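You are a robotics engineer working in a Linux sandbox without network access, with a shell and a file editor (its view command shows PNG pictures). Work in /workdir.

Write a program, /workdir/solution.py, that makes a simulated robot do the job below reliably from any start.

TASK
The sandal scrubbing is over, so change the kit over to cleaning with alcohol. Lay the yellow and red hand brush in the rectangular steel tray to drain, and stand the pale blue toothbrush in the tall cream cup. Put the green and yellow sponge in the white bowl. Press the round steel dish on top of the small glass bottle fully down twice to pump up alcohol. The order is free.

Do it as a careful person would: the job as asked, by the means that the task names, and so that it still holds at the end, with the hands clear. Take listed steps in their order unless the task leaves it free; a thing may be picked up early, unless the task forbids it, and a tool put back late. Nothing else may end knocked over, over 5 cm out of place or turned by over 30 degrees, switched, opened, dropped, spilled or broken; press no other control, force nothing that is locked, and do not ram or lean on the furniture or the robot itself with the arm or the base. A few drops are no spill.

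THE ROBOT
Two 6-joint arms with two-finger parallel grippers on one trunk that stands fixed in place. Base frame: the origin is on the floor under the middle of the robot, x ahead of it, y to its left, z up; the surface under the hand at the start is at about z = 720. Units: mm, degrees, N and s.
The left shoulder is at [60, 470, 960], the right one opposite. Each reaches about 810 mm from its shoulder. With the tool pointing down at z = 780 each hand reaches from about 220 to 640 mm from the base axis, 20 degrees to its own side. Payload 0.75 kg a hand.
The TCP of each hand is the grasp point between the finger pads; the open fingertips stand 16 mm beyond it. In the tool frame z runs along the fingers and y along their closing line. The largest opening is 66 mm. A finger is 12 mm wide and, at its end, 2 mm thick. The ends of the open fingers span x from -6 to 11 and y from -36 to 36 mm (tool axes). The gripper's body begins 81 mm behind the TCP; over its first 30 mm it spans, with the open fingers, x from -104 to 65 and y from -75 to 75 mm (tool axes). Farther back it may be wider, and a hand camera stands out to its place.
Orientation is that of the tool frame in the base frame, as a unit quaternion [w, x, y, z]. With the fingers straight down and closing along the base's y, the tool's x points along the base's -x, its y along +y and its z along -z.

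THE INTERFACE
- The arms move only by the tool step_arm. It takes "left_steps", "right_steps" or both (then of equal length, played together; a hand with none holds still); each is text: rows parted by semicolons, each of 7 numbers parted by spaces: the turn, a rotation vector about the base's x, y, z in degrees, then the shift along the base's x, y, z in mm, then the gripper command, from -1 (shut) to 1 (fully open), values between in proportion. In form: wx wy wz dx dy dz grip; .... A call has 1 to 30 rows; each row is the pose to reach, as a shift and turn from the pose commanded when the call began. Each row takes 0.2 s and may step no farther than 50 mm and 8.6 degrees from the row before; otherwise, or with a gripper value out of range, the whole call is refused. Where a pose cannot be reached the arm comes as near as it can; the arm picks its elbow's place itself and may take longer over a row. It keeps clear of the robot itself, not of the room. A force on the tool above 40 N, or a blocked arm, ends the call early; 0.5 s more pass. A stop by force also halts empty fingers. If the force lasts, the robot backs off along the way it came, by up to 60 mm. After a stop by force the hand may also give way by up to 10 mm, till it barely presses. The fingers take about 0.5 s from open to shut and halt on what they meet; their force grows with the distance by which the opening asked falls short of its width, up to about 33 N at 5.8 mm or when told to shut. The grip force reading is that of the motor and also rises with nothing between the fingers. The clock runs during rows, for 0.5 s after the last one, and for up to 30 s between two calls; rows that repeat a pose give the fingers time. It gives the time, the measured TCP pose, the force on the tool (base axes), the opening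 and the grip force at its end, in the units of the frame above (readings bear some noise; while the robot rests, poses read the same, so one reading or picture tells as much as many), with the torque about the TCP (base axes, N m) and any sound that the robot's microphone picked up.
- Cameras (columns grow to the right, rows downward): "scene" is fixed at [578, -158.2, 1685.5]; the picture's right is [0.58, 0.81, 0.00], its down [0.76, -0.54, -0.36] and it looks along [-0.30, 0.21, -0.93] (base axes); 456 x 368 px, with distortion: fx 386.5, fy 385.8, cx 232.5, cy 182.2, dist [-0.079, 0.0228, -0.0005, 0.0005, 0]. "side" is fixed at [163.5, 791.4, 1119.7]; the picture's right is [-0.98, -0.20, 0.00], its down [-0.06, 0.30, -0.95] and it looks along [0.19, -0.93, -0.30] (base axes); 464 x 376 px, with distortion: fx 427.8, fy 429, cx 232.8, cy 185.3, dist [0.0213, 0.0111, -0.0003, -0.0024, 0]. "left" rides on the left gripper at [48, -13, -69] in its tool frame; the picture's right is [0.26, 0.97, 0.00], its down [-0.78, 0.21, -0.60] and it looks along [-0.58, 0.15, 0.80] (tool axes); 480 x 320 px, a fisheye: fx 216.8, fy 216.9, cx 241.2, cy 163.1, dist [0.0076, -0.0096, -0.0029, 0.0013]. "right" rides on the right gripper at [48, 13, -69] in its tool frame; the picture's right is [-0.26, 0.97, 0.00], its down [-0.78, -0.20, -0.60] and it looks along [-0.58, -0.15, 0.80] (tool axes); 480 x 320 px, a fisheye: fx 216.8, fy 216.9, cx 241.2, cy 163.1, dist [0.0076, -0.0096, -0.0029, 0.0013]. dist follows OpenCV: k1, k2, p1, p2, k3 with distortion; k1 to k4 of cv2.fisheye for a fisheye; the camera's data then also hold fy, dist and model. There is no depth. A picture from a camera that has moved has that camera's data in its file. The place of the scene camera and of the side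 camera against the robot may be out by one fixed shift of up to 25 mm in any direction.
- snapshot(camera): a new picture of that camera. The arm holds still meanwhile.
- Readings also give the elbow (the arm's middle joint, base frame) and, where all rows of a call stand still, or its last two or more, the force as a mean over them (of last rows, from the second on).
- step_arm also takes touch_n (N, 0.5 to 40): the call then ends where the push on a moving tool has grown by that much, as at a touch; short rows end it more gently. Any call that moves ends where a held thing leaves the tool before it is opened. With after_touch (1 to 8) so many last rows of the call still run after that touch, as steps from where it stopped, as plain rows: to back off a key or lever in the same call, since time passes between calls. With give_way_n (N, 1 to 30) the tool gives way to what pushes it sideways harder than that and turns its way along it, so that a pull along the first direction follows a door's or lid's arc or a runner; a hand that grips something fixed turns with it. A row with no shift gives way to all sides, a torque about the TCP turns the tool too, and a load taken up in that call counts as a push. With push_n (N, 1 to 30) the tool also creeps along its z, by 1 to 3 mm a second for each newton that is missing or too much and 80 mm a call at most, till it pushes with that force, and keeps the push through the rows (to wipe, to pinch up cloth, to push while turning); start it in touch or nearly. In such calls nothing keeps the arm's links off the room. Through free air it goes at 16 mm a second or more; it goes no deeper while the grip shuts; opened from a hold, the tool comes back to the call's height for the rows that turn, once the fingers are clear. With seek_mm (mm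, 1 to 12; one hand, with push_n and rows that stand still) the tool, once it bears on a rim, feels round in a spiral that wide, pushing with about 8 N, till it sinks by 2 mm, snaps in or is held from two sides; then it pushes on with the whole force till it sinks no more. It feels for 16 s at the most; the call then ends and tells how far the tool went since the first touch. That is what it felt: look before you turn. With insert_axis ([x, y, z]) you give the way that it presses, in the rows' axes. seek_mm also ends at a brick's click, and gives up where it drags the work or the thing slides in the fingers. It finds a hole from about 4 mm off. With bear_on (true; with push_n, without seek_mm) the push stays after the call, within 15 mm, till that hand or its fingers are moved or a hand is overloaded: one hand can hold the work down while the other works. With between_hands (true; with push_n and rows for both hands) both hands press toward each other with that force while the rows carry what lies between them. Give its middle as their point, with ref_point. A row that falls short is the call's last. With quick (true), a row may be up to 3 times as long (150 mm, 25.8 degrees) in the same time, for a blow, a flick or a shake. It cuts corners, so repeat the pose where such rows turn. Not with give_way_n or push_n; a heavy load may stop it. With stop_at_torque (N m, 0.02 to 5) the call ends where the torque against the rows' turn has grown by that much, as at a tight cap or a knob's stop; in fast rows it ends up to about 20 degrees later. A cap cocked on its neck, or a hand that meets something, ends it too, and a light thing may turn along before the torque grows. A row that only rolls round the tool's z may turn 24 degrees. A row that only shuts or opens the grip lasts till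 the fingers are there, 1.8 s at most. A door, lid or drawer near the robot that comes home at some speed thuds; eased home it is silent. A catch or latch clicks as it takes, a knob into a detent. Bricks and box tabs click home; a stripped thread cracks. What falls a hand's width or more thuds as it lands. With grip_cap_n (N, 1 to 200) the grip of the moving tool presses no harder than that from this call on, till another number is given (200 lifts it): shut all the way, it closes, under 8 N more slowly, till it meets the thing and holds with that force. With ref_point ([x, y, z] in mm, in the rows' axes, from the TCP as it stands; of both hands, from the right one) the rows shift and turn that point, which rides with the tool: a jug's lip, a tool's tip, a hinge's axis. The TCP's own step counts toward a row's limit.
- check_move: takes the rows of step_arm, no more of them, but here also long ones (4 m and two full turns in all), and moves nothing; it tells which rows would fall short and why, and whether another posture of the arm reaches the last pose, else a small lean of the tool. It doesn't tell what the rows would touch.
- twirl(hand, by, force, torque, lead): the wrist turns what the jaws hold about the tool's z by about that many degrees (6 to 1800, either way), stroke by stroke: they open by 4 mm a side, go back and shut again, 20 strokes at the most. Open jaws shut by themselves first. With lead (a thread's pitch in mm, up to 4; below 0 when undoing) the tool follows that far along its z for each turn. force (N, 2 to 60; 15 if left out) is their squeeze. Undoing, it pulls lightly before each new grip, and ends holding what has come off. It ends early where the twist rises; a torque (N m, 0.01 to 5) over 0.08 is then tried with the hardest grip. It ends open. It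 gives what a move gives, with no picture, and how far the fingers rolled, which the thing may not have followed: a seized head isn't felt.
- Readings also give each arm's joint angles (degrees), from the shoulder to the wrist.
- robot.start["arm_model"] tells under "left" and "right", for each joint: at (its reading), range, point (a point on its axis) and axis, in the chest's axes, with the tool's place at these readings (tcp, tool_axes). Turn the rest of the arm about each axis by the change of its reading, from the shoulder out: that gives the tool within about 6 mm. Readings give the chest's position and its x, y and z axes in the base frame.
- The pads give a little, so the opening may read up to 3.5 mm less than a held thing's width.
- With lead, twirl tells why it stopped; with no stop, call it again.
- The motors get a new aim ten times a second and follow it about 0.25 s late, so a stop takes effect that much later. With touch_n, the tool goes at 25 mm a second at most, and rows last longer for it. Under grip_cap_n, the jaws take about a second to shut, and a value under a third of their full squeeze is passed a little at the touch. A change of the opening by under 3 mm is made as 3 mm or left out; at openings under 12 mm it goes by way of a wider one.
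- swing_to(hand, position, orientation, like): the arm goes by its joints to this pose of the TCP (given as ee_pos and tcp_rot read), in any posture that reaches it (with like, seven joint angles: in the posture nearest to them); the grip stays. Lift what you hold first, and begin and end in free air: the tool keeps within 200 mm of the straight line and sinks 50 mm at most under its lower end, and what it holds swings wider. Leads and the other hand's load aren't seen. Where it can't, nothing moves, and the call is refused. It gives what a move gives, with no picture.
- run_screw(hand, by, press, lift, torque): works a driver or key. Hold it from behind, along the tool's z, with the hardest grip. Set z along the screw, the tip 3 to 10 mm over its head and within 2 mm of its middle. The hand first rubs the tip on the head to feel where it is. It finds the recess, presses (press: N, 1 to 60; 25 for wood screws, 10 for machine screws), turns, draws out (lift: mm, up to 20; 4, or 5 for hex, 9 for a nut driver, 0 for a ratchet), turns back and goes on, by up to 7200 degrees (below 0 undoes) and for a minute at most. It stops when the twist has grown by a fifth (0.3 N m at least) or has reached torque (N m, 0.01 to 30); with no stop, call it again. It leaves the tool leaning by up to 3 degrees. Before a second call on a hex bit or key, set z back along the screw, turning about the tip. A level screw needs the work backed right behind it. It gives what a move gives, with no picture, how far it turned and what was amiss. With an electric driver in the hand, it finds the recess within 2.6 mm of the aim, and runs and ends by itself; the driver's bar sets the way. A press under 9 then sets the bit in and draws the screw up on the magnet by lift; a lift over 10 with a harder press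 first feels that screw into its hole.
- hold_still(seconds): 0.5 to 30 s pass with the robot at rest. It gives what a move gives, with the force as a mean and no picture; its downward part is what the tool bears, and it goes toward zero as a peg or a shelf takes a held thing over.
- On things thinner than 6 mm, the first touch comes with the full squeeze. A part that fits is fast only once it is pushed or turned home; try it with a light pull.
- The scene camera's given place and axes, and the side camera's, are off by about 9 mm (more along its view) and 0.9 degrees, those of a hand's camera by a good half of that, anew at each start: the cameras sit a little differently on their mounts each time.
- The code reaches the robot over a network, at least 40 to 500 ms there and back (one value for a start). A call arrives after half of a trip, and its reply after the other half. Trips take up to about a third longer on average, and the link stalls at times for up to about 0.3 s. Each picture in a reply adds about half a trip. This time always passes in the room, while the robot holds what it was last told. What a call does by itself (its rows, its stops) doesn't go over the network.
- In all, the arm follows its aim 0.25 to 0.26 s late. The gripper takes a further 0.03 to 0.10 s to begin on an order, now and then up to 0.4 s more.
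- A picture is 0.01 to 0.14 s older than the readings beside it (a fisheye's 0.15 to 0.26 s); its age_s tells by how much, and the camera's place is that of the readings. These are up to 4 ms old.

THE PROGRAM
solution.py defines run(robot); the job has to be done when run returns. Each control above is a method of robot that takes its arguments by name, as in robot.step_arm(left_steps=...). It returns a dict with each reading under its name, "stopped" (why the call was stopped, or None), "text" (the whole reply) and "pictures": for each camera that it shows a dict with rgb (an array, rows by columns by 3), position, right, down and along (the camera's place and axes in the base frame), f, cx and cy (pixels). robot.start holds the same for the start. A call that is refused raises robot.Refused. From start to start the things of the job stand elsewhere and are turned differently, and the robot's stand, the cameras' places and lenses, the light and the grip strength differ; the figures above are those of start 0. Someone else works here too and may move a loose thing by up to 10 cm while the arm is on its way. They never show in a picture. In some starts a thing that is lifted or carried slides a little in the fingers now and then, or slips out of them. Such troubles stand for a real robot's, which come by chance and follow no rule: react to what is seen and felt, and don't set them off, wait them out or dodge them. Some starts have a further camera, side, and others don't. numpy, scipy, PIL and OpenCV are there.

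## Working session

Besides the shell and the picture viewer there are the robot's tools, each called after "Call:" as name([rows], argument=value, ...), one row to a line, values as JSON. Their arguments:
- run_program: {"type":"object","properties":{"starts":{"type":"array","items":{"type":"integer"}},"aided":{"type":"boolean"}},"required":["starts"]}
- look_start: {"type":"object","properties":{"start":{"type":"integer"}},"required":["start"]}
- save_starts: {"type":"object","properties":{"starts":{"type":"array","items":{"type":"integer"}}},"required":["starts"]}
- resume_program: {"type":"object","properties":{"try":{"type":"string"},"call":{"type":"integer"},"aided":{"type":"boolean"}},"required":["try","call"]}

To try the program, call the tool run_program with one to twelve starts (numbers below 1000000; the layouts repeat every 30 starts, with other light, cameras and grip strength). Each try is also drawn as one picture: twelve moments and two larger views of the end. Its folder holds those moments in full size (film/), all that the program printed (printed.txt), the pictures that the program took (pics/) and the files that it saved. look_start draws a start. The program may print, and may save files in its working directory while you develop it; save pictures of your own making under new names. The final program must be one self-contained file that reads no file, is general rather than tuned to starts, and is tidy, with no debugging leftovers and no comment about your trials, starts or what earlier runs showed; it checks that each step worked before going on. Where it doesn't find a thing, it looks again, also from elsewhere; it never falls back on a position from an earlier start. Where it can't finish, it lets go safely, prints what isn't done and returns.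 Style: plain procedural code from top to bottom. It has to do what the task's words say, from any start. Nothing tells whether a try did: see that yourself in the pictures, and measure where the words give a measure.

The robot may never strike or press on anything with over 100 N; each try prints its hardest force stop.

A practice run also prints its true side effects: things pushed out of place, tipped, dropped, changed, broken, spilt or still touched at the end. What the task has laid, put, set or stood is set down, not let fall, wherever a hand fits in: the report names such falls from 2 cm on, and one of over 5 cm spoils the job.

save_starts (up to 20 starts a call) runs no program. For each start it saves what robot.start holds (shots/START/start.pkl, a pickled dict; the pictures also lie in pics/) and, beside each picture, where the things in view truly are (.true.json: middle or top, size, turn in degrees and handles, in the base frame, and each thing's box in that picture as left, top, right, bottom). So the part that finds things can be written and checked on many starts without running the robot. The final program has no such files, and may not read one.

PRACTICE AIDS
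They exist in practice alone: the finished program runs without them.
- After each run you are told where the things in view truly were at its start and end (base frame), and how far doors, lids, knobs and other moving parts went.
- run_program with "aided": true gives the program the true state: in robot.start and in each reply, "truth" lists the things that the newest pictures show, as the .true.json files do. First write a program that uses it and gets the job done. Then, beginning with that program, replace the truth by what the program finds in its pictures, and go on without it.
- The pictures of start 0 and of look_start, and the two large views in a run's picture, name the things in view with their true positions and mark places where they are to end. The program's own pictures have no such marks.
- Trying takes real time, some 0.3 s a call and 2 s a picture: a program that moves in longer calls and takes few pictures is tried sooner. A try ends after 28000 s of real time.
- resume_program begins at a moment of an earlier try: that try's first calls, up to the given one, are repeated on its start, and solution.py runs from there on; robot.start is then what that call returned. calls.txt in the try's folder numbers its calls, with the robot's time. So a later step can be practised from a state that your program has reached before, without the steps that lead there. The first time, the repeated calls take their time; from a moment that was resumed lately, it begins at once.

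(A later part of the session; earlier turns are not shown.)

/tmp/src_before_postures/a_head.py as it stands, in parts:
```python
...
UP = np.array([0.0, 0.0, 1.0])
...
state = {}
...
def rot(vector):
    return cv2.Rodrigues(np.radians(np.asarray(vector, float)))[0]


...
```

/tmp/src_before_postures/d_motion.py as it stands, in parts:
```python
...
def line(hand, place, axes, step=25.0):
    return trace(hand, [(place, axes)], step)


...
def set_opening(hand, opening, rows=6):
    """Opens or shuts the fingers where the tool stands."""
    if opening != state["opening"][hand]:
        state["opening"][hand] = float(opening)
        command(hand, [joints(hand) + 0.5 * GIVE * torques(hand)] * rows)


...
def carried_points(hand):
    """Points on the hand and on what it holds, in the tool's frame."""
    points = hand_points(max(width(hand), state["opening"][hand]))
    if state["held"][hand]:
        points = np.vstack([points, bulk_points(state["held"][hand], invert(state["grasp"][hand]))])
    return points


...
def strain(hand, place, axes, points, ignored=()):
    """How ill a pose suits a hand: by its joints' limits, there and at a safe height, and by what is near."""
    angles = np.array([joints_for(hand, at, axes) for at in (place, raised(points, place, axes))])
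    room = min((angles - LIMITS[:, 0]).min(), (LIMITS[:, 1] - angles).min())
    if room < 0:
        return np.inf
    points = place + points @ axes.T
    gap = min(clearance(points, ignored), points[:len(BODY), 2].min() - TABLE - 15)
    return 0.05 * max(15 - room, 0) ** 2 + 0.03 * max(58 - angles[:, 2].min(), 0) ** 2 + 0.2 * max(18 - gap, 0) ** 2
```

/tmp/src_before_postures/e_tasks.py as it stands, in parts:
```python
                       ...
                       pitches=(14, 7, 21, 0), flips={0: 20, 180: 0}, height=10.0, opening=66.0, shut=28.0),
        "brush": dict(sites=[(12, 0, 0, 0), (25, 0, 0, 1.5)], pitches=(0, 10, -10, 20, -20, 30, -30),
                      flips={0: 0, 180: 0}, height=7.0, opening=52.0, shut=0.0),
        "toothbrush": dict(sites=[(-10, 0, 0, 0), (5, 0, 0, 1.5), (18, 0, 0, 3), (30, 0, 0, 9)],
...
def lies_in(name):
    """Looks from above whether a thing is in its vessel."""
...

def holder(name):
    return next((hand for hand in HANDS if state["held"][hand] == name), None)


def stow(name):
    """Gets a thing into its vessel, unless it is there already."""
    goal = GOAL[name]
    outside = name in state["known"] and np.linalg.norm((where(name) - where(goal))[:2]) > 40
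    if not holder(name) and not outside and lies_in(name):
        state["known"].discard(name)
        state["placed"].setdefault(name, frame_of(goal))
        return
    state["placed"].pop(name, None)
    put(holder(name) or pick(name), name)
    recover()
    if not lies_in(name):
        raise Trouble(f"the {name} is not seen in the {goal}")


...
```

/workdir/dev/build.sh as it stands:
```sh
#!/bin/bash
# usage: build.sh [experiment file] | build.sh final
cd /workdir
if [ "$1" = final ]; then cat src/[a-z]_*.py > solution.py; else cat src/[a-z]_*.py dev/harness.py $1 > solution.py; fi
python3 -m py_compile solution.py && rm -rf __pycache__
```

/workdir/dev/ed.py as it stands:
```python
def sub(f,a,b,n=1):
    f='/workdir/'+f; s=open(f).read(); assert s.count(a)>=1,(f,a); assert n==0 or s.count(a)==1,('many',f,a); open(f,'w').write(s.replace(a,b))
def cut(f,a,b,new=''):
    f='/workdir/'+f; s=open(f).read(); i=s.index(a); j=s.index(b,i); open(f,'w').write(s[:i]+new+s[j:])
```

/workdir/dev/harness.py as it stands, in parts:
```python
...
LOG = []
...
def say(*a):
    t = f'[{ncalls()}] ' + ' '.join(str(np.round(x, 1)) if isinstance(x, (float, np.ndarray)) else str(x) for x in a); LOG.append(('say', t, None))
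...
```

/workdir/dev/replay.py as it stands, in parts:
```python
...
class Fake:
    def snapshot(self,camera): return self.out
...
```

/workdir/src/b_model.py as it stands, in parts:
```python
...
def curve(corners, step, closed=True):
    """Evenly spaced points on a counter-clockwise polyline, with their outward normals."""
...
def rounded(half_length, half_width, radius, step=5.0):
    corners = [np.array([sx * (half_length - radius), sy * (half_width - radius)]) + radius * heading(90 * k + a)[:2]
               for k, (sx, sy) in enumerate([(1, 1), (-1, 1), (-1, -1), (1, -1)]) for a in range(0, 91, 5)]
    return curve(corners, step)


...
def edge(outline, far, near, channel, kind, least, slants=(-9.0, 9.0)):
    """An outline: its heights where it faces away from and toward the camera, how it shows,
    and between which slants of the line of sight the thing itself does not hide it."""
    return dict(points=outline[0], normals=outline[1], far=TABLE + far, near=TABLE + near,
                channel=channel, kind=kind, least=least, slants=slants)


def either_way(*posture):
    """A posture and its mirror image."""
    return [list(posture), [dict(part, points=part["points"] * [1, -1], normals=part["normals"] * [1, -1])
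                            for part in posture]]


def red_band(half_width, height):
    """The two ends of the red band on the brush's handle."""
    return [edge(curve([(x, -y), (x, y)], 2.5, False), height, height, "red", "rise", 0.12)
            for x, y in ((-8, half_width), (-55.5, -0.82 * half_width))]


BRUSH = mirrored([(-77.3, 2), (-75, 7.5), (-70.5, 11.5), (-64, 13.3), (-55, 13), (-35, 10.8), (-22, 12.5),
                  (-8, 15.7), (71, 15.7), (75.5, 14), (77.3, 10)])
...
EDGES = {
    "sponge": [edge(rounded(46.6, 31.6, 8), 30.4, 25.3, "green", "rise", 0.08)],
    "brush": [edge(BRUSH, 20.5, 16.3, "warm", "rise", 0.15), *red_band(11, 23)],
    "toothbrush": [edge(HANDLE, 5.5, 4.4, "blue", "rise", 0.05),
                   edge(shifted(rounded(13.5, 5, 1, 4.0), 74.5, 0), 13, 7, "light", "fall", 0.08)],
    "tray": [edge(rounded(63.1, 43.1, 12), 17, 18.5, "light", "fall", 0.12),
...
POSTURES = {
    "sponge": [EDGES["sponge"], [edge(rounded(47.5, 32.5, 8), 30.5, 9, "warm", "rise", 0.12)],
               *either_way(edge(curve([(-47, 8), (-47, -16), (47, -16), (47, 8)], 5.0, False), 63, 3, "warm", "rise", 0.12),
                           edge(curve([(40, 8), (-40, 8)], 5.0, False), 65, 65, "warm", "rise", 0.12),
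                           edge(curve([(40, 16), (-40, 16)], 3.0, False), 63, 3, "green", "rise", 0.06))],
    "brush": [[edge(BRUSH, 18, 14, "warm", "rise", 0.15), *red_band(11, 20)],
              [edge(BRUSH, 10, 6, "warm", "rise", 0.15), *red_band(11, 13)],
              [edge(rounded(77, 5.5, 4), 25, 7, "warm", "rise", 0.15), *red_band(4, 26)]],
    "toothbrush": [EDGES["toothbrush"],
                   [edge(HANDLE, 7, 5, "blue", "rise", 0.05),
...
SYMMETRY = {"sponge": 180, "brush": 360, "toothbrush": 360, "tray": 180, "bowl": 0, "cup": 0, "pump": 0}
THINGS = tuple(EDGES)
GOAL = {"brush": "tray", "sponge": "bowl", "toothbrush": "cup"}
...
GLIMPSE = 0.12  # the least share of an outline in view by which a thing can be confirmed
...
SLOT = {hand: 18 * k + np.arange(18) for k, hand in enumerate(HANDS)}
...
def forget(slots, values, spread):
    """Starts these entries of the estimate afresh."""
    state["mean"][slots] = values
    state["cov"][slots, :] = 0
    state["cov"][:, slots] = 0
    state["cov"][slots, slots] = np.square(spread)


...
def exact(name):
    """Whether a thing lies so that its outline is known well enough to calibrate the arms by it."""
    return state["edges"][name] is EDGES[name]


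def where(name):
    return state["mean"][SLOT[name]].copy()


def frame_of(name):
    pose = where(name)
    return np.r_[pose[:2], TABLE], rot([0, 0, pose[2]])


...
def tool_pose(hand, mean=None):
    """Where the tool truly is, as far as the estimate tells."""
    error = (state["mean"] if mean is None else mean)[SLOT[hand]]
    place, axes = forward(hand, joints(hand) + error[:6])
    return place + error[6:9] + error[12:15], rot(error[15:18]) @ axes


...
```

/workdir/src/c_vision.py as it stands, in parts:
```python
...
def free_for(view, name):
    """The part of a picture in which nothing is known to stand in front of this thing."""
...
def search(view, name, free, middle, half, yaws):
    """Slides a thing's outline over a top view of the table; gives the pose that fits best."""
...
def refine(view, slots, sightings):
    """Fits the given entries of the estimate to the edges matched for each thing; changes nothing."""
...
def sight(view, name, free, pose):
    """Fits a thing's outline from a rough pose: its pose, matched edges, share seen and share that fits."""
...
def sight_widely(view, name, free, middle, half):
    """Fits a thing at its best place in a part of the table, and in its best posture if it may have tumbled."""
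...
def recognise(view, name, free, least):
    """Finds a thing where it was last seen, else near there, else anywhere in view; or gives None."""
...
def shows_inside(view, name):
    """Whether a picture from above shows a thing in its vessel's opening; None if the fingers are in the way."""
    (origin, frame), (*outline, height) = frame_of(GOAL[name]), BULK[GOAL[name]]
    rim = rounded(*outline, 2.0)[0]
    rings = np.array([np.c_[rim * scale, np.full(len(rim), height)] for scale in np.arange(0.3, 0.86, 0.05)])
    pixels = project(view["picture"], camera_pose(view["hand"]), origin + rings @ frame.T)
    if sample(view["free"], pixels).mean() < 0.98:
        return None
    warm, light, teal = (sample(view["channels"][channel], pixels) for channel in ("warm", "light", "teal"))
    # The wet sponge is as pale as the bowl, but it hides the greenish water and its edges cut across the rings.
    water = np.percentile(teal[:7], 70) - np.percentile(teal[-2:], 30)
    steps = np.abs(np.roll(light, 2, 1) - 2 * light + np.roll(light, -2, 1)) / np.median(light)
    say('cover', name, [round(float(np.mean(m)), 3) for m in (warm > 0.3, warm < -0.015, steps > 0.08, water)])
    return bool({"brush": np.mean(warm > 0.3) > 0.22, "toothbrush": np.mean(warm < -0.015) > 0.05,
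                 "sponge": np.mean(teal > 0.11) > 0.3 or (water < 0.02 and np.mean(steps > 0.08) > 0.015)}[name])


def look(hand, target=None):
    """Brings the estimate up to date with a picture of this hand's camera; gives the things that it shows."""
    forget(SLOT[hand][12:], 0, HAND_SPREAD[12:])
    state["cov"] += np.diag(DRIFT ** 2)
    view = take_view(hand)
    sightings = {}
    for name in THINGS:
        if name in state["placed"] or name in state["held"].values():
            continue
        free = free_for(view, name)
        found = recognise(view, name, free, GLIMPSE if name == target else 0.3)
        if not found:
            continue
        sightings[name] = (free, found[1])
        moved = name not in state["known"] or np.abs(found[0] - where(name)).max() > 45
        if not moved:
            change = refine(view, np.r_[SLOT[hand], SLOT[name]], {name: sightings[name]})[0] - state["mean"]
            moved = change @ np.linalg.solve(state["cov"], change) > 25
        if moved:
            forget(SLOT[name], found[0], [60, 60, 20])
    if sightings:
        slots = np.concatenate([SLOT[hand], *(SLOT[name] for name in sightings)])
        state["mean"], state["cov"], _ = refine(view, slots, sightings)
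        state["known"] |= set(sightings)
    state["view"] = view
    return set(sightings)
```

```bash
cd /workdir && sed -n 255,325p src/c_vision.py; cat dev/ed.py; cat dev/odd2.py; cat dev/odd4.py; cat dev/sum.py; cat dev/says.py; cat dev/pm.py
```

```text
        leaned = combine((pivot + UP * values[5], rot([values[3], values[4], 0])), (lens - pivot, lens_axes))
        return leaned, pose + values[:3]

    doubt = np.sqrt(np.diag(state["cov"])[SLOT[view["hand"]][3:6]]).mean()
    values, *rest = align(view, name, free, placing, [10, 10, 10, 0.3 + doubt, 0.3 + doubt, 2 + 3 * doubt])
    return pose + values[:3], *rest


def share_in_view(view, name, free):
    """How much of a known thing's outline should show in a picture."""
    camera = camera_pose(view["hand"])
    points, _, shown = (np.concatenate(column) for column in
                        zip(*[edge_points(group, where(name), camera[0]) for group in state["edges"][name]]))
    if not shown.any() or np.linalg.norm(points.mean(0) - camera[0]) > SIGHT[name]:
        return 0.0
    return float(np.mean(sample(free, project(view["picture"], camera, points[shown]))))


def sight_widely(view, name, free, middle, half):
    """Fits a thing at its best place in a part of the table, and in its best posture if it may have tumbled."""
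    fits = []
    for state["edges"][name] in POSTURES[name] if name in state["lost"] & set(POSTURES) else [EDGES[name]]:
        pose = search(view, name, free, middle, half, np.arange(0, SYMMETRY[name] or 1, 4.0))
        fits.append((sight(view, name, free, pose), state["edges"][name]))
    found, state["edges"][name] = max(fits, key=lambda fit: fit[0][2] * fit[0][3] ** 2)
    return found


def recognise(view, name, free, least):
    """Finds a thing where it was last seen, else near there, else anywhere in view; or gives None."""
    lens = camera_pose(view["hand"])[0]
    middle, half, near = np.array([430.0, np.clip(lens[1], -200, 200)]), (210, 320), None
    if name in state["known"]:
        share = share_in_view(view, name, free)
        if share < least:
            return None
        doubt = np.sqrt(np.diag(state["cov"])[SLOT[view["hand"]][3:5]].sum())
        room = 10 + 0.04 * doubt * np.linalg.norm(lens - np.r_[where(name)[:2], TABLE])
        turns = np.arange(-9, 10, 3) if SYMMETRY[name] else np.zeros(1)
        poses = (where(name), search(view, name, free, where(name)[:2], (room, room), where(name)[2] + turns))
        near = max((sight(view, name, free, pose) for pose in poses), key=lambda found: found[2] * found[3] ** 2)
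        near = near if near[2] > 0.8 * least and near[3] > FAIR_FIT[name] else None
        if share < 0.6 or (near and near[3] > GOOD_FIT[name] + 0.12):
            return near
        middle, half = where(name)[:2], (130, 130)
    wide = sight(view, name, free, search(view, name, free, middle, half, np.arange(0, SYMMETRY[name] or 1, 4.0)))
    if (wide[2] > 0.65 and wide[3] > GOOD_FIT[name] and np.linalg.norm(lens - np.r_[wide[0][:2], TABLE]) < SIGHT[name]
            and (not near or wide[2] * wide[3] > 1.15 * near[2] * near[3])):
        return wide
    steep = np.linalg.norm(lens[:2] - middle) < 0.6 * (lens[2] - TABLE)
    if not near and name in state["known"] and share > 0.7 and steep:
        lose(name, middle)
    if not near and wide[2] * wide[3] > state["hints"].get(name, [0.6 * GOOD_FIT[name]])[0]:
        state["hints"][name] = (wide[2] * wide[3], wide[0][:2])
    return near


def shows_flank(view):
    """Whether a flank of the cup shows where it should; from close by, the camera is too low to see the rim."""
    camera, foot = camera_pose(view["hand"]), frame_of("cup")[0]
    toward, heights = (camera[0] - foot) * [1, 1, 0], np.arange(54, 91, 3)
    for side in (1, -1):
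        outward = rot(side * UP * np.degrees(np.arccos(37 / max(np.linalg.norm(toward), 40)))) @ unit(toward)
        points = foot + np.outer(heights, UP) + np.outer(32.8 + 0.055 * heights, outward)
        pixels, normals = project_edge(view["picture"], camera, points, UP)
        found, strength = nearest_edges(view["channels"]["light"], "any", pixels, normals, 10)
        offsets = ((found - pixels) * normals).sum(1)[(strength > 0.04) & (sample(view["free"], pixels) > 0)]
        if len(offsets) and np.sum(np.abs(offsets - np.median(offsets)) < 2) >= 7:
            return True
    return False

def sub(f,a,b,n=1):
    f='/workdir/'+f; s=open(f).read(); assert s.count(a)>=1,(f,a); assert n==0 or s.count(a)==1,('many',f,a); open(f,'w').write(s.replace(a,b))
def cut(f,a,b,new=''):
    f='/workdir/'+f; s=open(f).read(); i=s.index(a); j=s.index(b,i); open(f,'w').write(s[:i]+new+s[j:])
import sys; sys.path.insert(0,'/workdir/dev')
from dbg import *
D=pickle.load(open('/workdir/dev/odd.pkl','rb'))
def setup(d):
    rb=Fake(); rb.out=d['reply']; state.clear(); state.update(copy.deepcopy(d['state'])); state['robot']=rb
    state['edges']=dict(EDGES); state['fallen']={d['name']}
    n=len(state['outlines'][d['hand']]); state['outlines'][d['hand']]=[0]*4
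    return take_view(d['hand'])
def kind(d,i=None):
    T=d['truth']
    if d['name']=='sponge': return 'side' if T['top_z']>770 else ('yellow' if d['run']=='027_start44' and d['k']>85 else 'up')
    return 'up' if T['tilt']<30 else 'side' if T['tilt']<130 else 'back'
def err(d,pose):
    ref=d['state']['mean'][SLOT[d['name']]]; e=pose-ref; s=SYMMETRY[d['name']]; e[2]=(e[2]+s/2)%s-s/2
    e[:2]=rot([0,0,-ref[2]])[:2,:2]@e[:2]; return e
if __name__=='__main__':
    R={}
    for i,d in enumerate(D):
        if kind(d)=='up' and i%4: continue
        v=setup(d); n=d['name']; free=free_for(v,n); ref=where(n)
        f=sight(v,n,free,search(v,n,free,ref[:2],(60,60),np.arange(0,SYMMETRY[n],4.0)))
        e=err(d,f[0]); R.setdefault((n,kind(d),d['h']),[]).append(f"{f[3]:.2f}"+('' if np.abs(e).max()<8 else 'X'))
    for k in sorted(R): print(k,*R[k])
import sys; sys.path.insert(0,'/workdir/dev')
from odd2 import *
R={}; best={}
for i,d in enumerate(D):
    if (kind(d)=='up' and i%2 and d['name']!='brush') or (len(sys.argv)>1 and d['name'] not in sys.argv[1:]): continue
    v=setup(d); n=d['name']; free=free_for(v,n); ref=where(n); F=[]
    for P in POSTURES[n]:
        state['edges'][n]=P; F.append(max((sight(v,n,free,p) for p in (ref,search(v,n,free,ref[:2],(50,50),np.arange(0,SYMMETRY[n],4.0)))),key=lambda f:f[2]*f[3]**2))
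    j=int(np.argmax([f[2]*f[3]**2 for f in F])); f=F[j]
    e=err(d,f[0]); R.setdefault((n,kind(d),d['h']),[]).append(f"{j}:{f[3]:.2f}"+('' if np.abs(e).max()<10 else f'X{i}'+('f' if abs(e[2])>150 else '')))
for k in sorted(R): print(k,*R[k])
# sum.py runs...: one-screen summary
import sys,pickle,re; sys.path.insert(0,'/workdir/dev')
from lib import *
for run in sys.argv[1:]:
    L=pickle.load(open(run+'/log.pkl','rb')); S=[e[1] for e in L if e[0]=='say']
    T={}
    for e in calls(L):
        for t in e[2].get('truth',[]):
            if t['name'] in NM: T[NM[t['name']]]=t
    o=[]
    for n,g in GOAL.items():
        if n in T and g in T: o.append('%s %d/%d'%(n[:3],np.linalg.norm(np.array(T[n]['centre'][:2])-T[g]['centre'][:2]),T[n]['centre'][2]))
    print('==',run[5:],' '.join(o),[s.split()[-1] for s in S if 'sunk' in s],S[-1])
    for s in S:
        if re.search('PRINT|STOPPED|SOUND|NOT THERE|LOST|Traceback',s): print('   ',s[:150] if 'STOPPED' not in s else s[:95])
import sys,pickle,glob
for run in sys.argv[1:]:
    print('==',run)
    for e in pickle.load(open(run+'/log.pkl','rb')):
        if e[0]=='say': print(e[1])
# pm.py cols scale run:a-b ... : montage over several runs
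import sys,pickle,cv2,numpy as np; sys.path.insert(0,'/workdir/dev')
from mont import mont
ims=[]; lab=[]
for spec in sys.argv[3:]:
    run,rs=spec.split(':')
    L=[e for e in pickle.load(open(f'/workdir/runs/{run}/log.pkl','rb')) if e[0] not in ('say','est','ckpt')]
    for a in rs.split(','):
        lo,hi=(a.split('-')+[a])[:2]
        for k in range(int(lo),min(int(hi)+1,len(L))):
            for c,p in L[k][2].get('pictures',{}).items():
                ims.append(cv2.resize((255*(p['rgb'][...,::-1]/255.)**.7).astype(np.uint8),(480,320)) if c not in('left','right') else (255*(p['rgb'][...,::-1]/255.)**.7).astype(np.uint8)); lab.append(f'{run[9:]}/{k}')
mont(ims,'/workdir/view/a.png',int(sys.argv[1]),float(sys.argv[2]),lab)
```

```bash
cd /workdir && python3 - <<'E'
import sys; sys.path.insert(0,'dev')
from ed import *
cut('src/b_model.py','    "brush": [[edge(BRUSH, 18, 14','    "toothbrush": [EDGES["toothbrush"],','''    "brush": [EDGES["brush"], [edge(BRUSH, 18, 14, "warm", "rise", 0.15), *red_band(11, 20)],
              *either_way(edge(rounded(77, 4.1, 3), 24.4, 12.4, "warm", "rise", 0.15), *red_band(3.8, 29, 2))],
''')
cut('src/b_model.py','def red_band','BRUSH = ','''def red_band(half_width, height, middle=0):
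    """The two ends of the red band on the brush's handle."""
    return [edge(curve([(x, middle - y), (x, middle + y)], 2.5, False), height, height, "red", "rise", 0.12)
            for x, y in ((-8, half_width), (-55.5, -0.82 * half_width))]


''')
cut('src/c_vision.py','def sight_widely','def recognise','''def sight_widely(view, name, free, middle, half):
    """Fits a thing at its best place in a part of the table; gives that fit and the posture that it has in it."""
    before, fits = state["edges"][name], []
    for posture in POSTURES[name] if name in state["lost"] & set(POSTURES) else [before]:
        state["edges"][name] = posture
        pose = search(view, name, free, middle, half, np.arange(0, SYMMETRY[name] or 1, 4.0))
        fits.append((sight(view, name, free, pose), posture))
    state["edges"][name] = before
    return max(fits, key=lambda fit: fit[0][2] * fit[0][3] ** 2)


''')
sub('src/c_vision.py','''    wide = sight(view, name, free, search(view, name, free, middle, half, np.arange(0, SYMMETRY[name] or 1, 4.0)))
''','''    wide, posture = sight_widely(view, name, free, middle, half)
''')
sub('src/c_vision.py','''> 1.15 * near[2] * near[3])):
''','''> 1.15 * near[2] * near[3])):
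        state["edges"][name] = posture
''')
cut('src/c_vision.py','    sightings = {}\n    for name in THINGS:','    state["view"] = view','''    sightings, tumbled = {}, set()
    for name in THINGS:
        if name in state["placed"] or name in state["held"].values():
            continue
        free = free_for(view, name)
        found = recognise(view, name, free, GLIMPSE if name == target else 0.3)
        if found and not exact(name):
            forget(SLOT[name], found[0], [3, 3, 3])
            tumbled.add(name)
        elif found:
            sightings[name] = (free, found[1])
            moved = name not in state["known"] or np.abs(found[0] - where(name)).max() > 45
            if not moved:
                change = refine(view, np.r_[SLOT[hand], SLOT[name]], {name: sightings[name]})[0] - state["mean"]
                moved = change @ np.linalg.solve(state["cov"], change) > 25
            if moved:
                forget(SLOT[name], found[0], [60, 60, 20])
    if sightings:
        slots = np.concatenate([SLOT[hand], *(SLOT[name] for name in sightings)])
        state["mean"], state["cov"], _ = refine(view, slots, sightings)
    state["known"] |= {*sightings, *tumbled}
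''')
sub('src/c_vision.py','    return set(sightings)\n','    return {*sightings, *tumbled}\n')
sub('dev/odd2.py',"state['fallen']={d['name']}","state['lost']={d['name']}")
E
dev/build.sh && python3 dev/odd4.py brush
```

```text
('brush', 'back', '0') 1:0.67 1:0.81 1:0.63 1:0.64 1:0.70 1:0.73 1:0.78 1:0.84 1:0.81 1:0.79 1:0.58
('brush', 'back', '110') 1:0.94 1:1.00 1:0.86 1:0.83 1:0.82 1:1.00 1:1.00 1:1.00 1:1.00 1:0.94 1:0.83
('brush', 'back', '36') 1:0.78 1:0.87 1:0.73 1:0.73 1:0.73 1:0.87 1:0.93 1:0.91 1:0.92 1:0.81 1:0.69
('brush', 'back', '60') 1:0.83 1:0.97 1:0.75 1:0.75 1:0.78 1:0.97 1:0.92 1:0.97 1:0.96 1:0.92 1:0.73
('brush', 'back', 'far') 1:1.00X20 1:0.85 1:0.85 1:0.91 1:0.87 1:0.87 1:0.83 1:0.85 1:0.83 1:0.92 1:0.91
('brush', 'side', '0') 3:0.57X69 2:0.51X74 2:0.62X189 2:0.38X304
('brush', 'side', '110') 3:1.00 3:1.00 3:1.00 3:0.85
('brush', 'side', '36') 2:0.92 3:0.79 2:0.84 2:0.49X303
('brush', 'side', '60') 3:1.00 3:1.00 3:0.98 2:0.81
('brush', 'side', 'far') 2:1.00 2:1.00 2:1.00 2:0.83
('brush', 'up', '0') 1:1.00 0:1.00X169 1:0.87 0:1.00X274 1:0.93 1:0.97 1:0.40X289
('brush', 'up', '110') 1:1.00 1:1.00 1:0.99 1:1.00 1:1.00 1:1.00 1:0.85X286
('brush', 'up', '36') 1:1.00 1:1.00X168 1:1.00 0:1.00X273 1:0.97 1:1.00 1:0.63X288
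('brush', 'up', '60') 1:1.00 1:1.00X167 1:1.00 0:1.00X272 1:1.00 1:1.00 1:0.70X287
('brush', 'up', 'far') 1:1.00 1:1.00 1:1.00 1:0.95 1:0.92 1:0.97 1:0.90
```

```bash
cd /workdir && python3 - <<'E'
import sys; sys.path.insert(0,'dev')
from ed import *
sub('src/c_vision.py','''        fits.append((sight(view, name, free, pose), posture))
''','''        fits.append((sight(view, name, free, pose), posture))
        if min(fits[-1][0][2:]) > 0.9:
            break
''')
sub('src/e_tasks.py','sites=[(12, 0, 0, 0), (25, 0, 0, 1.5)], pitches=(0, 10, -10, 20, -20, 30, -30),\n                      flips={0: 0, 180: 0}, height=7.0,',
 'sites=[(12, 0, 0, 0), (25, 0, 0, 1.5), (-5, 0, 0, 10), (48, 0, 0, 20)],\n                      pitches=(0, 10, -10, 20, -20, 30, -30), flips={0: 0, 180: 0}, height=3.0,')
sub('src/d_motion.py','''    return 0.05 * max(15 - room, 0) ** 2 + 0.03 * max(58 - angles[:, 2].min(), 0) ** 2 + 0.2 * max(18 - gap, 0) ** 2''',
'''    return (0.05 * max(15 - room, 0) ** 2 + 0.03 * max(58 - angles[:, 2].min(), 0) ** 2
            + 0.2 * max(18 - gap, 0) ** 2 + 4 * max(3 - gap, 0) ** 2)''')
sub('src/c_vision.py','np.mean(warm > 0.3) > 0.22','np.mean(warm > 0.3) > 0.1')
sub('src/e_tasks.py','''    goal = GOAL[name]
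    outside = name in state["known"] and np.linalg.norm((where(name) - where(goal))[:2]) > 40
    if not holder(name) and not outside and lies_in(name):
        state["known"].discard(name)
        state["placed"].setdefault(name, frame_of(goal))
''','''    goal = GOAL[name]
    if not holder(name) and not lies_apart(name) and lies_in(name) and not lies_apart(name):
        state["known"].discard(name)
        state["placed"].setdefault(name, frame_of(goal))
''')
sub('src/e_tasks.py','''def holder(name):''','''def lies_apart(name):
    return name in state["known"] and np.linalg.norm((where(name) - where(GOAL[name]))[:2]) > 45


def holder(name):''')
sub('src/e_tasks.py','tries=5','tries=6')
E
cat dev/exp12.py
```

```text
FULL = {'brush': 'yellow hand brush', 'toothbrush': 'pale blue toothbrush', 'sponge': 'sponge'}
def tr(name):
    for e in LOG[::-1]:
        if e[0] not in ('say', 'est', 'ckpt'):
            for t in e[2].get('truth', []):
                if t['name'] == FULL[name]: return t
def pose_of(name):
    t = tr(name)
    if name != 'sponge': return np.r_[t['centre'][:2], t['yaw']].astype(float)
    K = np.array(t['corners'])[:, :2]; d = max((K[1] - K[0], K[2] - K[1]), key=np.linalg.norm)
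    return np.r_[t['centre'][:2], np.degrees(np.arctan2(d[1], d[0]))]
def blind(hand, name):
    state['known'].discard(name); state['placed'][name] = (np.array([0, 0, -999.]), np.eye(3)); look(hand); state['placed'].pop(name); state['known'].add(name)
def cycles(name, reps, off, rng):
    side = np.sign(where(name)[1]); nail = where('pump')[:2] + [140, -10]
    home = max((np.array([x, y * side, TABLE + 5.]) for x in range(350, 481, 20) for y in range(60, 400, 20)),
               key=lambda p: min(clearance(p[None], (name,)), np.linalg.norm(p[:2] - nail) - 50, 135) - 0.03 * abs(p[1]) - 0.1 * abs(p[0] - 420))
    hand = 'left' if side > 0 else 'right'; park(OTHER[hand]); res = []
    for rep in range(reps):
        try:
            state['robot'].snapshot(camera='scene'); p = pose_of(name) + off * [1, 1, 0]; T0 = tr(name)
            if not 700 < T0['centre'][2] < 760: break
            if name == 'brush': HOLD[name]['height'] = 7 if T0['tilt'] < 30 else 1.5
            forget(SLOT[name], p, [2, 2, 2]); state['known'].add(name); pts = hand_points(HOLD[name]['opening'])
            k, g = cheapest((k + strain(hand, *combine(frame_of(name), g), pts, (name,)), g) for k, g in grasps(name) if k < 60)
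            if k > 200: res.append('unreachable'); break
            f = frame_of(name); q, A = combine(f, g)
            if rep:
                _l = globals()['look']; globals()['look'] = lambda h, *a: set()
                inspect(p, (hand,)); globals()['look'] = _l; blind(hand, name); say('DATA', name, 'far')
            set_opening(hand, HOLD[name]['opening'])
            for h in (110, 60, 36, 0) if rep else (40, 0):
                travel(hand, q + UP * h, A, 1.5 + h / 10)
                if rep or h: blind(hand, name); say('DATA', name, h)
            set_opening(hand, HOLD[name]['shut'], 9); w = width(hand); res.append(f"t{T0.get('tilt', T0.get('top_z'))}w{w:.0f}")
            if not grips(hand, name): res[-1] += '!'; recover(); continue
            state['held'][hand], state['grasp'][hand] = name, g; state['known'].discard(name); rise(hand); res[-1] += f'/{width(hand):.0f}'
            for _ in range(50):
                turn = rot([0, 0, p[2] + rng.uniform(-60, 60)]) @ rot([rng.choice([-1, 1]) * rng.uniform(20, 50), 0, 0]) @ rot([0, rng.uniform(-25, 25) * (2 if name == 'sponge' else 1), 0])
                q, A = combine((home + UP * 105, turn), g)
                if strain(hand, q, A, pts) < 40: break
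            travel(hand, q, A, 15); state['held'][hand] = None; set_opening(hand, 66); recover()
        except (Trouble, state['robot'].Refused) as t:
            res.append(str(t)[-20:]); state['held'][hand] = None; recover()
    _print(name, *res); state['robot'].snapshot(camera='scene'); forget(SLOT[name], pose_of(name), [2, 2, 2]); state['known'].add(name)
def experiment(robot):
    begin(robot); survey(); find(*THINGS); rng = np.random.default_rng(int(where('brush')[0])); ckpt()
    off = {n: where(n) - pose_of(n) for n in FULL}
    for name in ('sponge', 'brush', 'toothbrush'):
        cycles(name, 8, off[name], rng)
        if name != 'toothbrush':
            state['placed'][name] = frame_of(name); state['known'].discard(name)
```

```bash
cd /workdir && cat > dev/exp13.py <<'E'
_rise = rise
DROPPED = set()
def rise(hand):
    name = state['held'][hand]
    if name and name not in DROPPED:
        DROPPED.add(name); rng = np.random.default_rng(int(abs(where(name)).sum() * 10))
        p, A = tool_pose(hand); h = rng.uniform(60, 120); line(hand, p + UP * h, A)
        ax = frame_of(name)[1][:, 0]; B = rot(ax * rng.choice([-1, 1]) * rng.uniform(10, 40)) @ A
        if strain(hand, p + UP * h, B, carried_points(hand)) < 60: line(hand, p + UP * h, B)
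        state['held'][hand] = None; o = state['opening'][hand]; set_opening(hand, 66); set_opening(hand, o); state['held'][hand] = name
        state['robot'].snapshot(camera='scene'); say('PRINT DROPPED', name, [(t.get('tilt'), t['centre']) for t in LOG[-1][2]['truth'] if t['name'] == {'brush': 'yellow hand brush', 'toothbrush': 'pale blue toothbrush', 'sponge': 'sponge'}[name]])
    return _rise(hand)
E
dev/build.sh dev/exp13.py
```

```text
(no output)
```

Call:
run_program(starts=[38,39,45,46,47,49], aided=true)

```text
start 38: the program ran to its end; ended at 492 s after 284 calls; force stops 2, the hardest at 42 N; side effects: hand brush tipped; picture: runs/028_start38/film.png
truly, at the start (base frame, mm): yellow hand brush middle [335.0, 189.0, 732.0], turned 20.0 degrees; steel dish for used swabs middle [328.0, 327.0, 729.0], turned 51.0 degrees; pale blue toothbrush middle [357.0, -11.0, 727.0], turned 172.0 degrees; cream brush cup middle [499.0, 133.0, 768.0], turned 131.0 degrees; sponge middle [296.0, -102.0, 736.0]; white bowl middle [507.0, -150.0, 750.0], turned -93.0 degrees; steel pump dish middle [380.0, -290.0, 815.0], slid to -0.0 (shut 0.0, open 6.0); steel pump collar middle [380.0, -290.0, 768.0], turned -90.0 degrees; glass pump bottle middle [380.0, -290.0, 760.0], turned -90.0 degrees
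truly, at the end (base frame, mm): yellow hand brush middle [348.0, 352.0, 748.0], turned -129.0 degrees; steel dish for used swabs middle [328.0, 327.0, 729.0], turned 51.0 degrees; pale blue toothbrush middle [519.0, 132.0, 802.0], turned 9.0 degrees; cream brush cup middle [500.0, 132.0, 768.0], turned 132.0 degrees; sponge middle [511.0, -157.0, 769.0]; white bowl middle [507.0, -150.0, 750.0], turned -93.0 degrees; steel pump dish middle [379.0, -291.0, 815.0], slid to -0.0 (shut 0.0, open 6.0); steel pump collar middle [379.0, -291.0, 768.0], turned -90.0 degrees; glass pump bottle middle [379.0, -291.0, 760.0], turned -90.0 degrees; nail brush middle [520.0, -300.0, 737.0], turned -90.0 degrees
truly, parts that move: steel pump dish slides from 0 (shut) to 6 (open) mm: -0 at the start, -0 to 6 on the way, -0 at the end; right box flap turns from -25 (shut) to 165 (open) degrees: -0.3 at the start, -0.3 to -0.3 on the way, -0.3 at the end
the sponge slipped out of the fingers
the brush slipped out of the fingers
the brush has moved
the brush slipped out of the fingers
the toothbrush slipped out of the fingers

start 39: the program ran to its end; ended at 391 s after 240 calls; force stops 1, the hardest at 40 N; side effects: none; picture: runs/028_start39/film.png
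truly, at the start (base frame, mm): yellow hand brush middle [309.0, 168.0, 732.0], turned 44.0 degrees; steel dish for used swabs middle [300.0, 358.0, 729.0], turned -130.0 degrees; pale blue toothbrush middle [307.0, -44.0, 727.0], turned -2.0 degrees; cream brush cup middle [487.0, 117.0, 768.0], turned 107.0 degrees; sponge middle [303.0, -192.0, 736.0]; white bowl middle [475.0, -59.0, 750.0], turned -106.0 degrees; steel pump dish middle [380.0, -290.0, 815.0], slid to -0.0 (shut 0.0, open 6.0); steel pump collar middle [380.0, -290.0, 768.0], turned -90.0 degrees; glass pump bottle middle [380.0, -290.0, 760.0], turned -90.0 degrees; nail brush middle [520.0, -300.0, 737.0], turned -90.0 degrees
truly, at the end (base frame, mm): yellow hand brush middle [285.0, 339.0, 738.0], turned 51.0 degrees; steel dish for used swabs middle [300.0, 358.0, 729.0], turned -130.0 degrees; pale blue toothbrush middle [485.0, 140.0, 799.0], turned 92.0 degrees; cream brush cup middle [487.0, 117.0, 768.0], turned 107.0 degrees; sponge middle [484.0, -58.0, 769.0]; white bowl middle [475.0, -59.0, 750.0], turned -106.0 degrees; steel pump dish middle [380.0, -290.0, 815.0], slid to -0.0 (shut 0.0, open 6.0); steel pump collar middle [380.0, -290.0, 768.0], turned -91.0 degrees; glass pump bottle middle [380.0, -290.0, 760.0], turned -91.0 degrees; nail brush middle [520.0, -300.0, 737.0], turned -90.0 degrees
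truly, parts that move: steel pump dish slides from 0 (shut) to 6 (open) mm: -0 at the start, -0 to 6 on the way, -0 at the end; right box flap turns from -25 (shut) to 165 (open) degrees: -0.3 at the start, -0.3 to -0.3 on the way, -0.3 at the end
the sponge slipped out of the fingers
the brush slipped out of the fingers
the toothbrush slipped out of the fingers

start 45: the program ran to its end; ended at 532 s after 302 calls; force stops 0; side effects: hand brush tipped; picture: runs/028_start45/film.png
truly, at the start (base frame, mm): yellow hand brush middle [402.0, 28.0, 732.0], turned -175.0 degrees; steel dish for used swabs middle [291.0, 210.0, 729.0], turned -59.0 degrees; pale blue toothbrush middle [372.0, -35.0, 727.0], turned 0.0 degrees; cream brush cup middle [469.0, 202.0, 768.0], turned 155.0 degrees; sponge middle [330.0, -216.0, 736.0]; white bowl middle [494.0, -191.0, 750.0], turned -149.0 degrees; steel pump dish middle [380.0, -340.0, 815.0], slid to -0.0 (shut 0.0, open 6.0); steel pump collar middle [380.0, -340.0, 768.0], turned -90.0 degrees; glass pump bottle middle [380.0, -340.0, 760.0], turned -90.0 degrees; nail brush middle [520.0, -350.0, 737.0], turned -90.0 degrees
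truly, at the end (base frame, mm): yellow hand brush middle [274.0, 224.0, 744.0], turned -58.0 degrees; steel dish for used swabs middle [291.0, 210.0, 729.0], turned -59.0 degrees; pale blue toothbrush middle [484.0, 219.0, 800.0], turned 43.0 degrees; cream brush cup middle [469.0, 202.0, 768.0], turned 155.0 degrees; sponge middle [489.0, -186.0, 768.0]; white bowl middle [494.0, -191.0, 750.0], turned -149.0 degrees; steel pump dish middle [381.0, -340.0, 815.0], slid to -0.0 (shut 0.0, open 6.0); steel pump collar middle [381.0, -340.0, 768.0], turned -90.0 degrees; glass pump bottle middle [381.0, -340.0, 760.0], turned -90.0 degrees; nail brush middle [520.0, -350.0, 737.0], turned -90.0 degrees
truly, parts that move: steel pump dish slides from 0 (shut) to 6 (open) mm: -0 at the start, -0 to 6 on the way, -0 at the end
the sponge slipped out of the fingers
the brush slipped out of the fingers
the brush slipped out of the fingers
the brush is not where it was
the toothbrush slipped out of the fingers

start 46: the program ran to its end; ended at 556 s after 291 calls; force stops 2, the hardest at 40 N; side effects: none; picture: runs/028_start46/film.png
truly, at the start (base frame, mm): yellow hand brush middle [340.0, 80.0, 732.0], turned 0.0 degrees; steel dish for used swabs middle [299.0, 305.0, 729.0], turned 86.0 degrees; pale blue toothbrush middle [417.0, 10.0, 727.0], turned 3.0 degrees; cream brush cup middle [461.0, 233.0, 768.0], turned -129.0 degrees; sponge middle [322.0, -92.0, 736.0]; white bowl middle [495.0, -95.0, 750.0], turned 111.0 degrees; steel pump dish middle [380.0, -340.0, 815.0], slid to -0.0 (shut 0.0, open 6.0); steel pump collar middle [380.0, -340.0, 768.0], turned -90.0 degrees; glass pump bottle middle [380.0, -340.0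, 760.0], turned -90.0 degrees; nail brush middle [520.0, -350.0, 737.0], turned -90.0 degrees
truly, at the end (base frame, mm): yellow hand brush middle [307.0, 339.0, 738.0], turned -112.0 degrees; steel dish for used swabs middle [299.0, 305.0, 729.0], turned 86.0 degrees; pale blue toothbrush middle [477.0, 250.0, 799.0], turned 44.0 degrees; cream brush cup middle [461.0, 233.0, 768.0], turned -129.0 degrees; sponge middle [490.0, -87.0, 769.0]; white bowl middle [495.0, -95.0, 750.0], turned 111.0 degrees; steel pump dish middle [381.0, -340.0, 815.0], slid to -0.0 (shut 0.0, open 6.0); steel pump collar middle [381.0, -340.0, 768.0], turned -91.0 degrees; glass pump bottle middle [381.0, -340.0, 760.0], turned -91.0 degrees; nail brush middle [520.0, -350.0, 737.0], turned -90.0 degrees
truly, parts that move: steel pump dish slides from 0 (shut) to 6 (open) mm: -0 at the start, -0 to 6 on the way, -0 at the end; right box flap turns from -25 (shut) to 165 (open) degrees: -0.3 at the start, -0.3 to -0.3 on the way, -0.3 at the end
the sponge slipped out of the fingers
the brush slipped out of the fingers
the brush is not where it was
the toothbrush slipped out of the fingers

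start 47: the program ran to its end; ended at 502 s after 316 calls; force stops 3, the hardest at 40 N; side effects: none; picture: runs/028_start47/film.png
truly, at the start (base frame, mm): yellow hand brush middle [333.0, 223.0, 732.0], turned -27.0 degrees; steel dish for used swabs middle [367.0, 358.0, 729.0], turned -8.0 degrees; pale blue toothbrush middle [337.0, 27.0, 727.0], turned 7.0 degrees; cream brush cup middle [499.0, 124.0, 768.0], turned -113.0 degrees; sponge middle [289.0, -69.0, 736.0]; white bowl middle [463.0, -129.0, 750.0], turned 38.0 degrees; steel pump dish middle [380.0, -290.0, 815.0], slid to -0.0 (shut 0.0, open 6.0); steel pump collar middle [380.0, -290.0, 768.0], turned -90.0 degrees; glass pump bottle middle [380.0, -290.0, 760.0], turned -90.0 degrees
truly, at the end (base frame, mm): yellow hand brush middle [341.0, 356.0, 738.0], turned -11.0 degrees; steel dish for used swabs middle [367.0, 361.0, 729.0], turned -10.0 degrees; pale blue toothbrush middle [517.0, 121.0, 802.0], turned -7.0 degrees; cream brush cup middle [499.0, 124.0, 768.0], turned -113.0 degrees; sponge middle [463.0, -136.0, 768.0]; white bowl middle [463.0, -129.0, 750.0], turned 38.0 degrees; steel pump dish middle [380.0, -290.0, 815.0], slid to -0.0 (shut 0.0, open 6.0); steel pump collar middle [380.0, -290.0, 768.0], turned -90.0 degrees; glass pump bottle middle [380.0, -290.0, 760.0], turned -90.0 degrees; nail brush middle [520.0, -300.0, 737.0], turned -90.0 degrees
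truly, parts that move: steel pump dish slides from 0 (shut) to 6 (open) mm: -0 at the start, -0 to 6 on the way, -0 at the end; right box flap turns from -25 (shut) to 165 (open) degrees: -0.3 at the start, -0.3 to -0.3 on the way, -0.3 at the end
the sponge slipped out of the fingers
the brush slipped out of the fingers
the brush has moved
the brush is not where it was
the brush has moved
the brush has moved
the brush has moved
the toothbrush slipped out of the fingers

start 49: the program ran to its end; ended at 394 s after 230 calls; force stops 0; side effects: none; picture: runs/028_start49/film.png
truly, at the start (base frame, mm): yellow hand brush middle [291.0, 271.0, 732.0], turned 80.0 degrees; steel dish for used swabs middle [451.0, 328.0, 729.0], turned 177.0 degrees; pale blue toothbrush middle [321.0, 122.0, 727.0], turned -10.0 degrees; cream brush cup middle [490.0, 120.0, 768.0], turned -88.0 degrees; sponge middle [320.0, -14.0, 736.0]; white bowl middle [495.0, -14.0, 750.0], turned 69.0 degrees; steel pump dish middle [380.0, -240.0, 815.0], slid to -0.0 (shut 0.0, open 6.0); steel pump collar middle [380.0, -240.0, 768.0], turned -90.0 degrees; glass pump bottle middle [380.0, -240.0, 760.0], turned -90.0 degrees; nail brush middle [520.0, -250.0, 737.0], turned -90.0 degrees
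truly, at the end (base frame, mm): yellow hand brush middle [475.0, 327.0, 738.0], turned 177.0 degrees; steel dish for used swabs middle [451.0, 328.0, 729.0], turned 177.0 degrees; pale blue toothbrush middle [510.0, 113.0, 800.0], turned -9.0 degrees; cream brush cup middle [490.0, 120.0, 768.0], turned -88.0 degrees; sponge middle [504.0, -13.0, 769.0]; white bowl middle [495.0, -14.0, 750.0], turned 69.0 degrees; steel pump dish middle [380.0, -240.0, 815.0], slid to -0.0 (shut 0.0, open 6.0); steel pump collar middle [380.0, -240.0, 768.0], turned -90.0 degrees; glass pump bottle middle [380.0, -240.0, 760.0], turned -90.0 degrees; nail brush middle [520.0, -250.0, 737.0], turned -90.0 degrees
truly, parts that move: steel pump dish slides from 0 (shut) to 6 (open) mm: -0 at the start, -0 to 6 on the way, -0 at the end; right box flap turns from -25 (shut) to 165 (open) degrees: -0.3 at the start, -0.3 to -0.3 on the way, -0.3 at the end
the sponge slipped out of the fingers
the brush slipped out of the fingers
the toothbrush slipped out of the fingers
```

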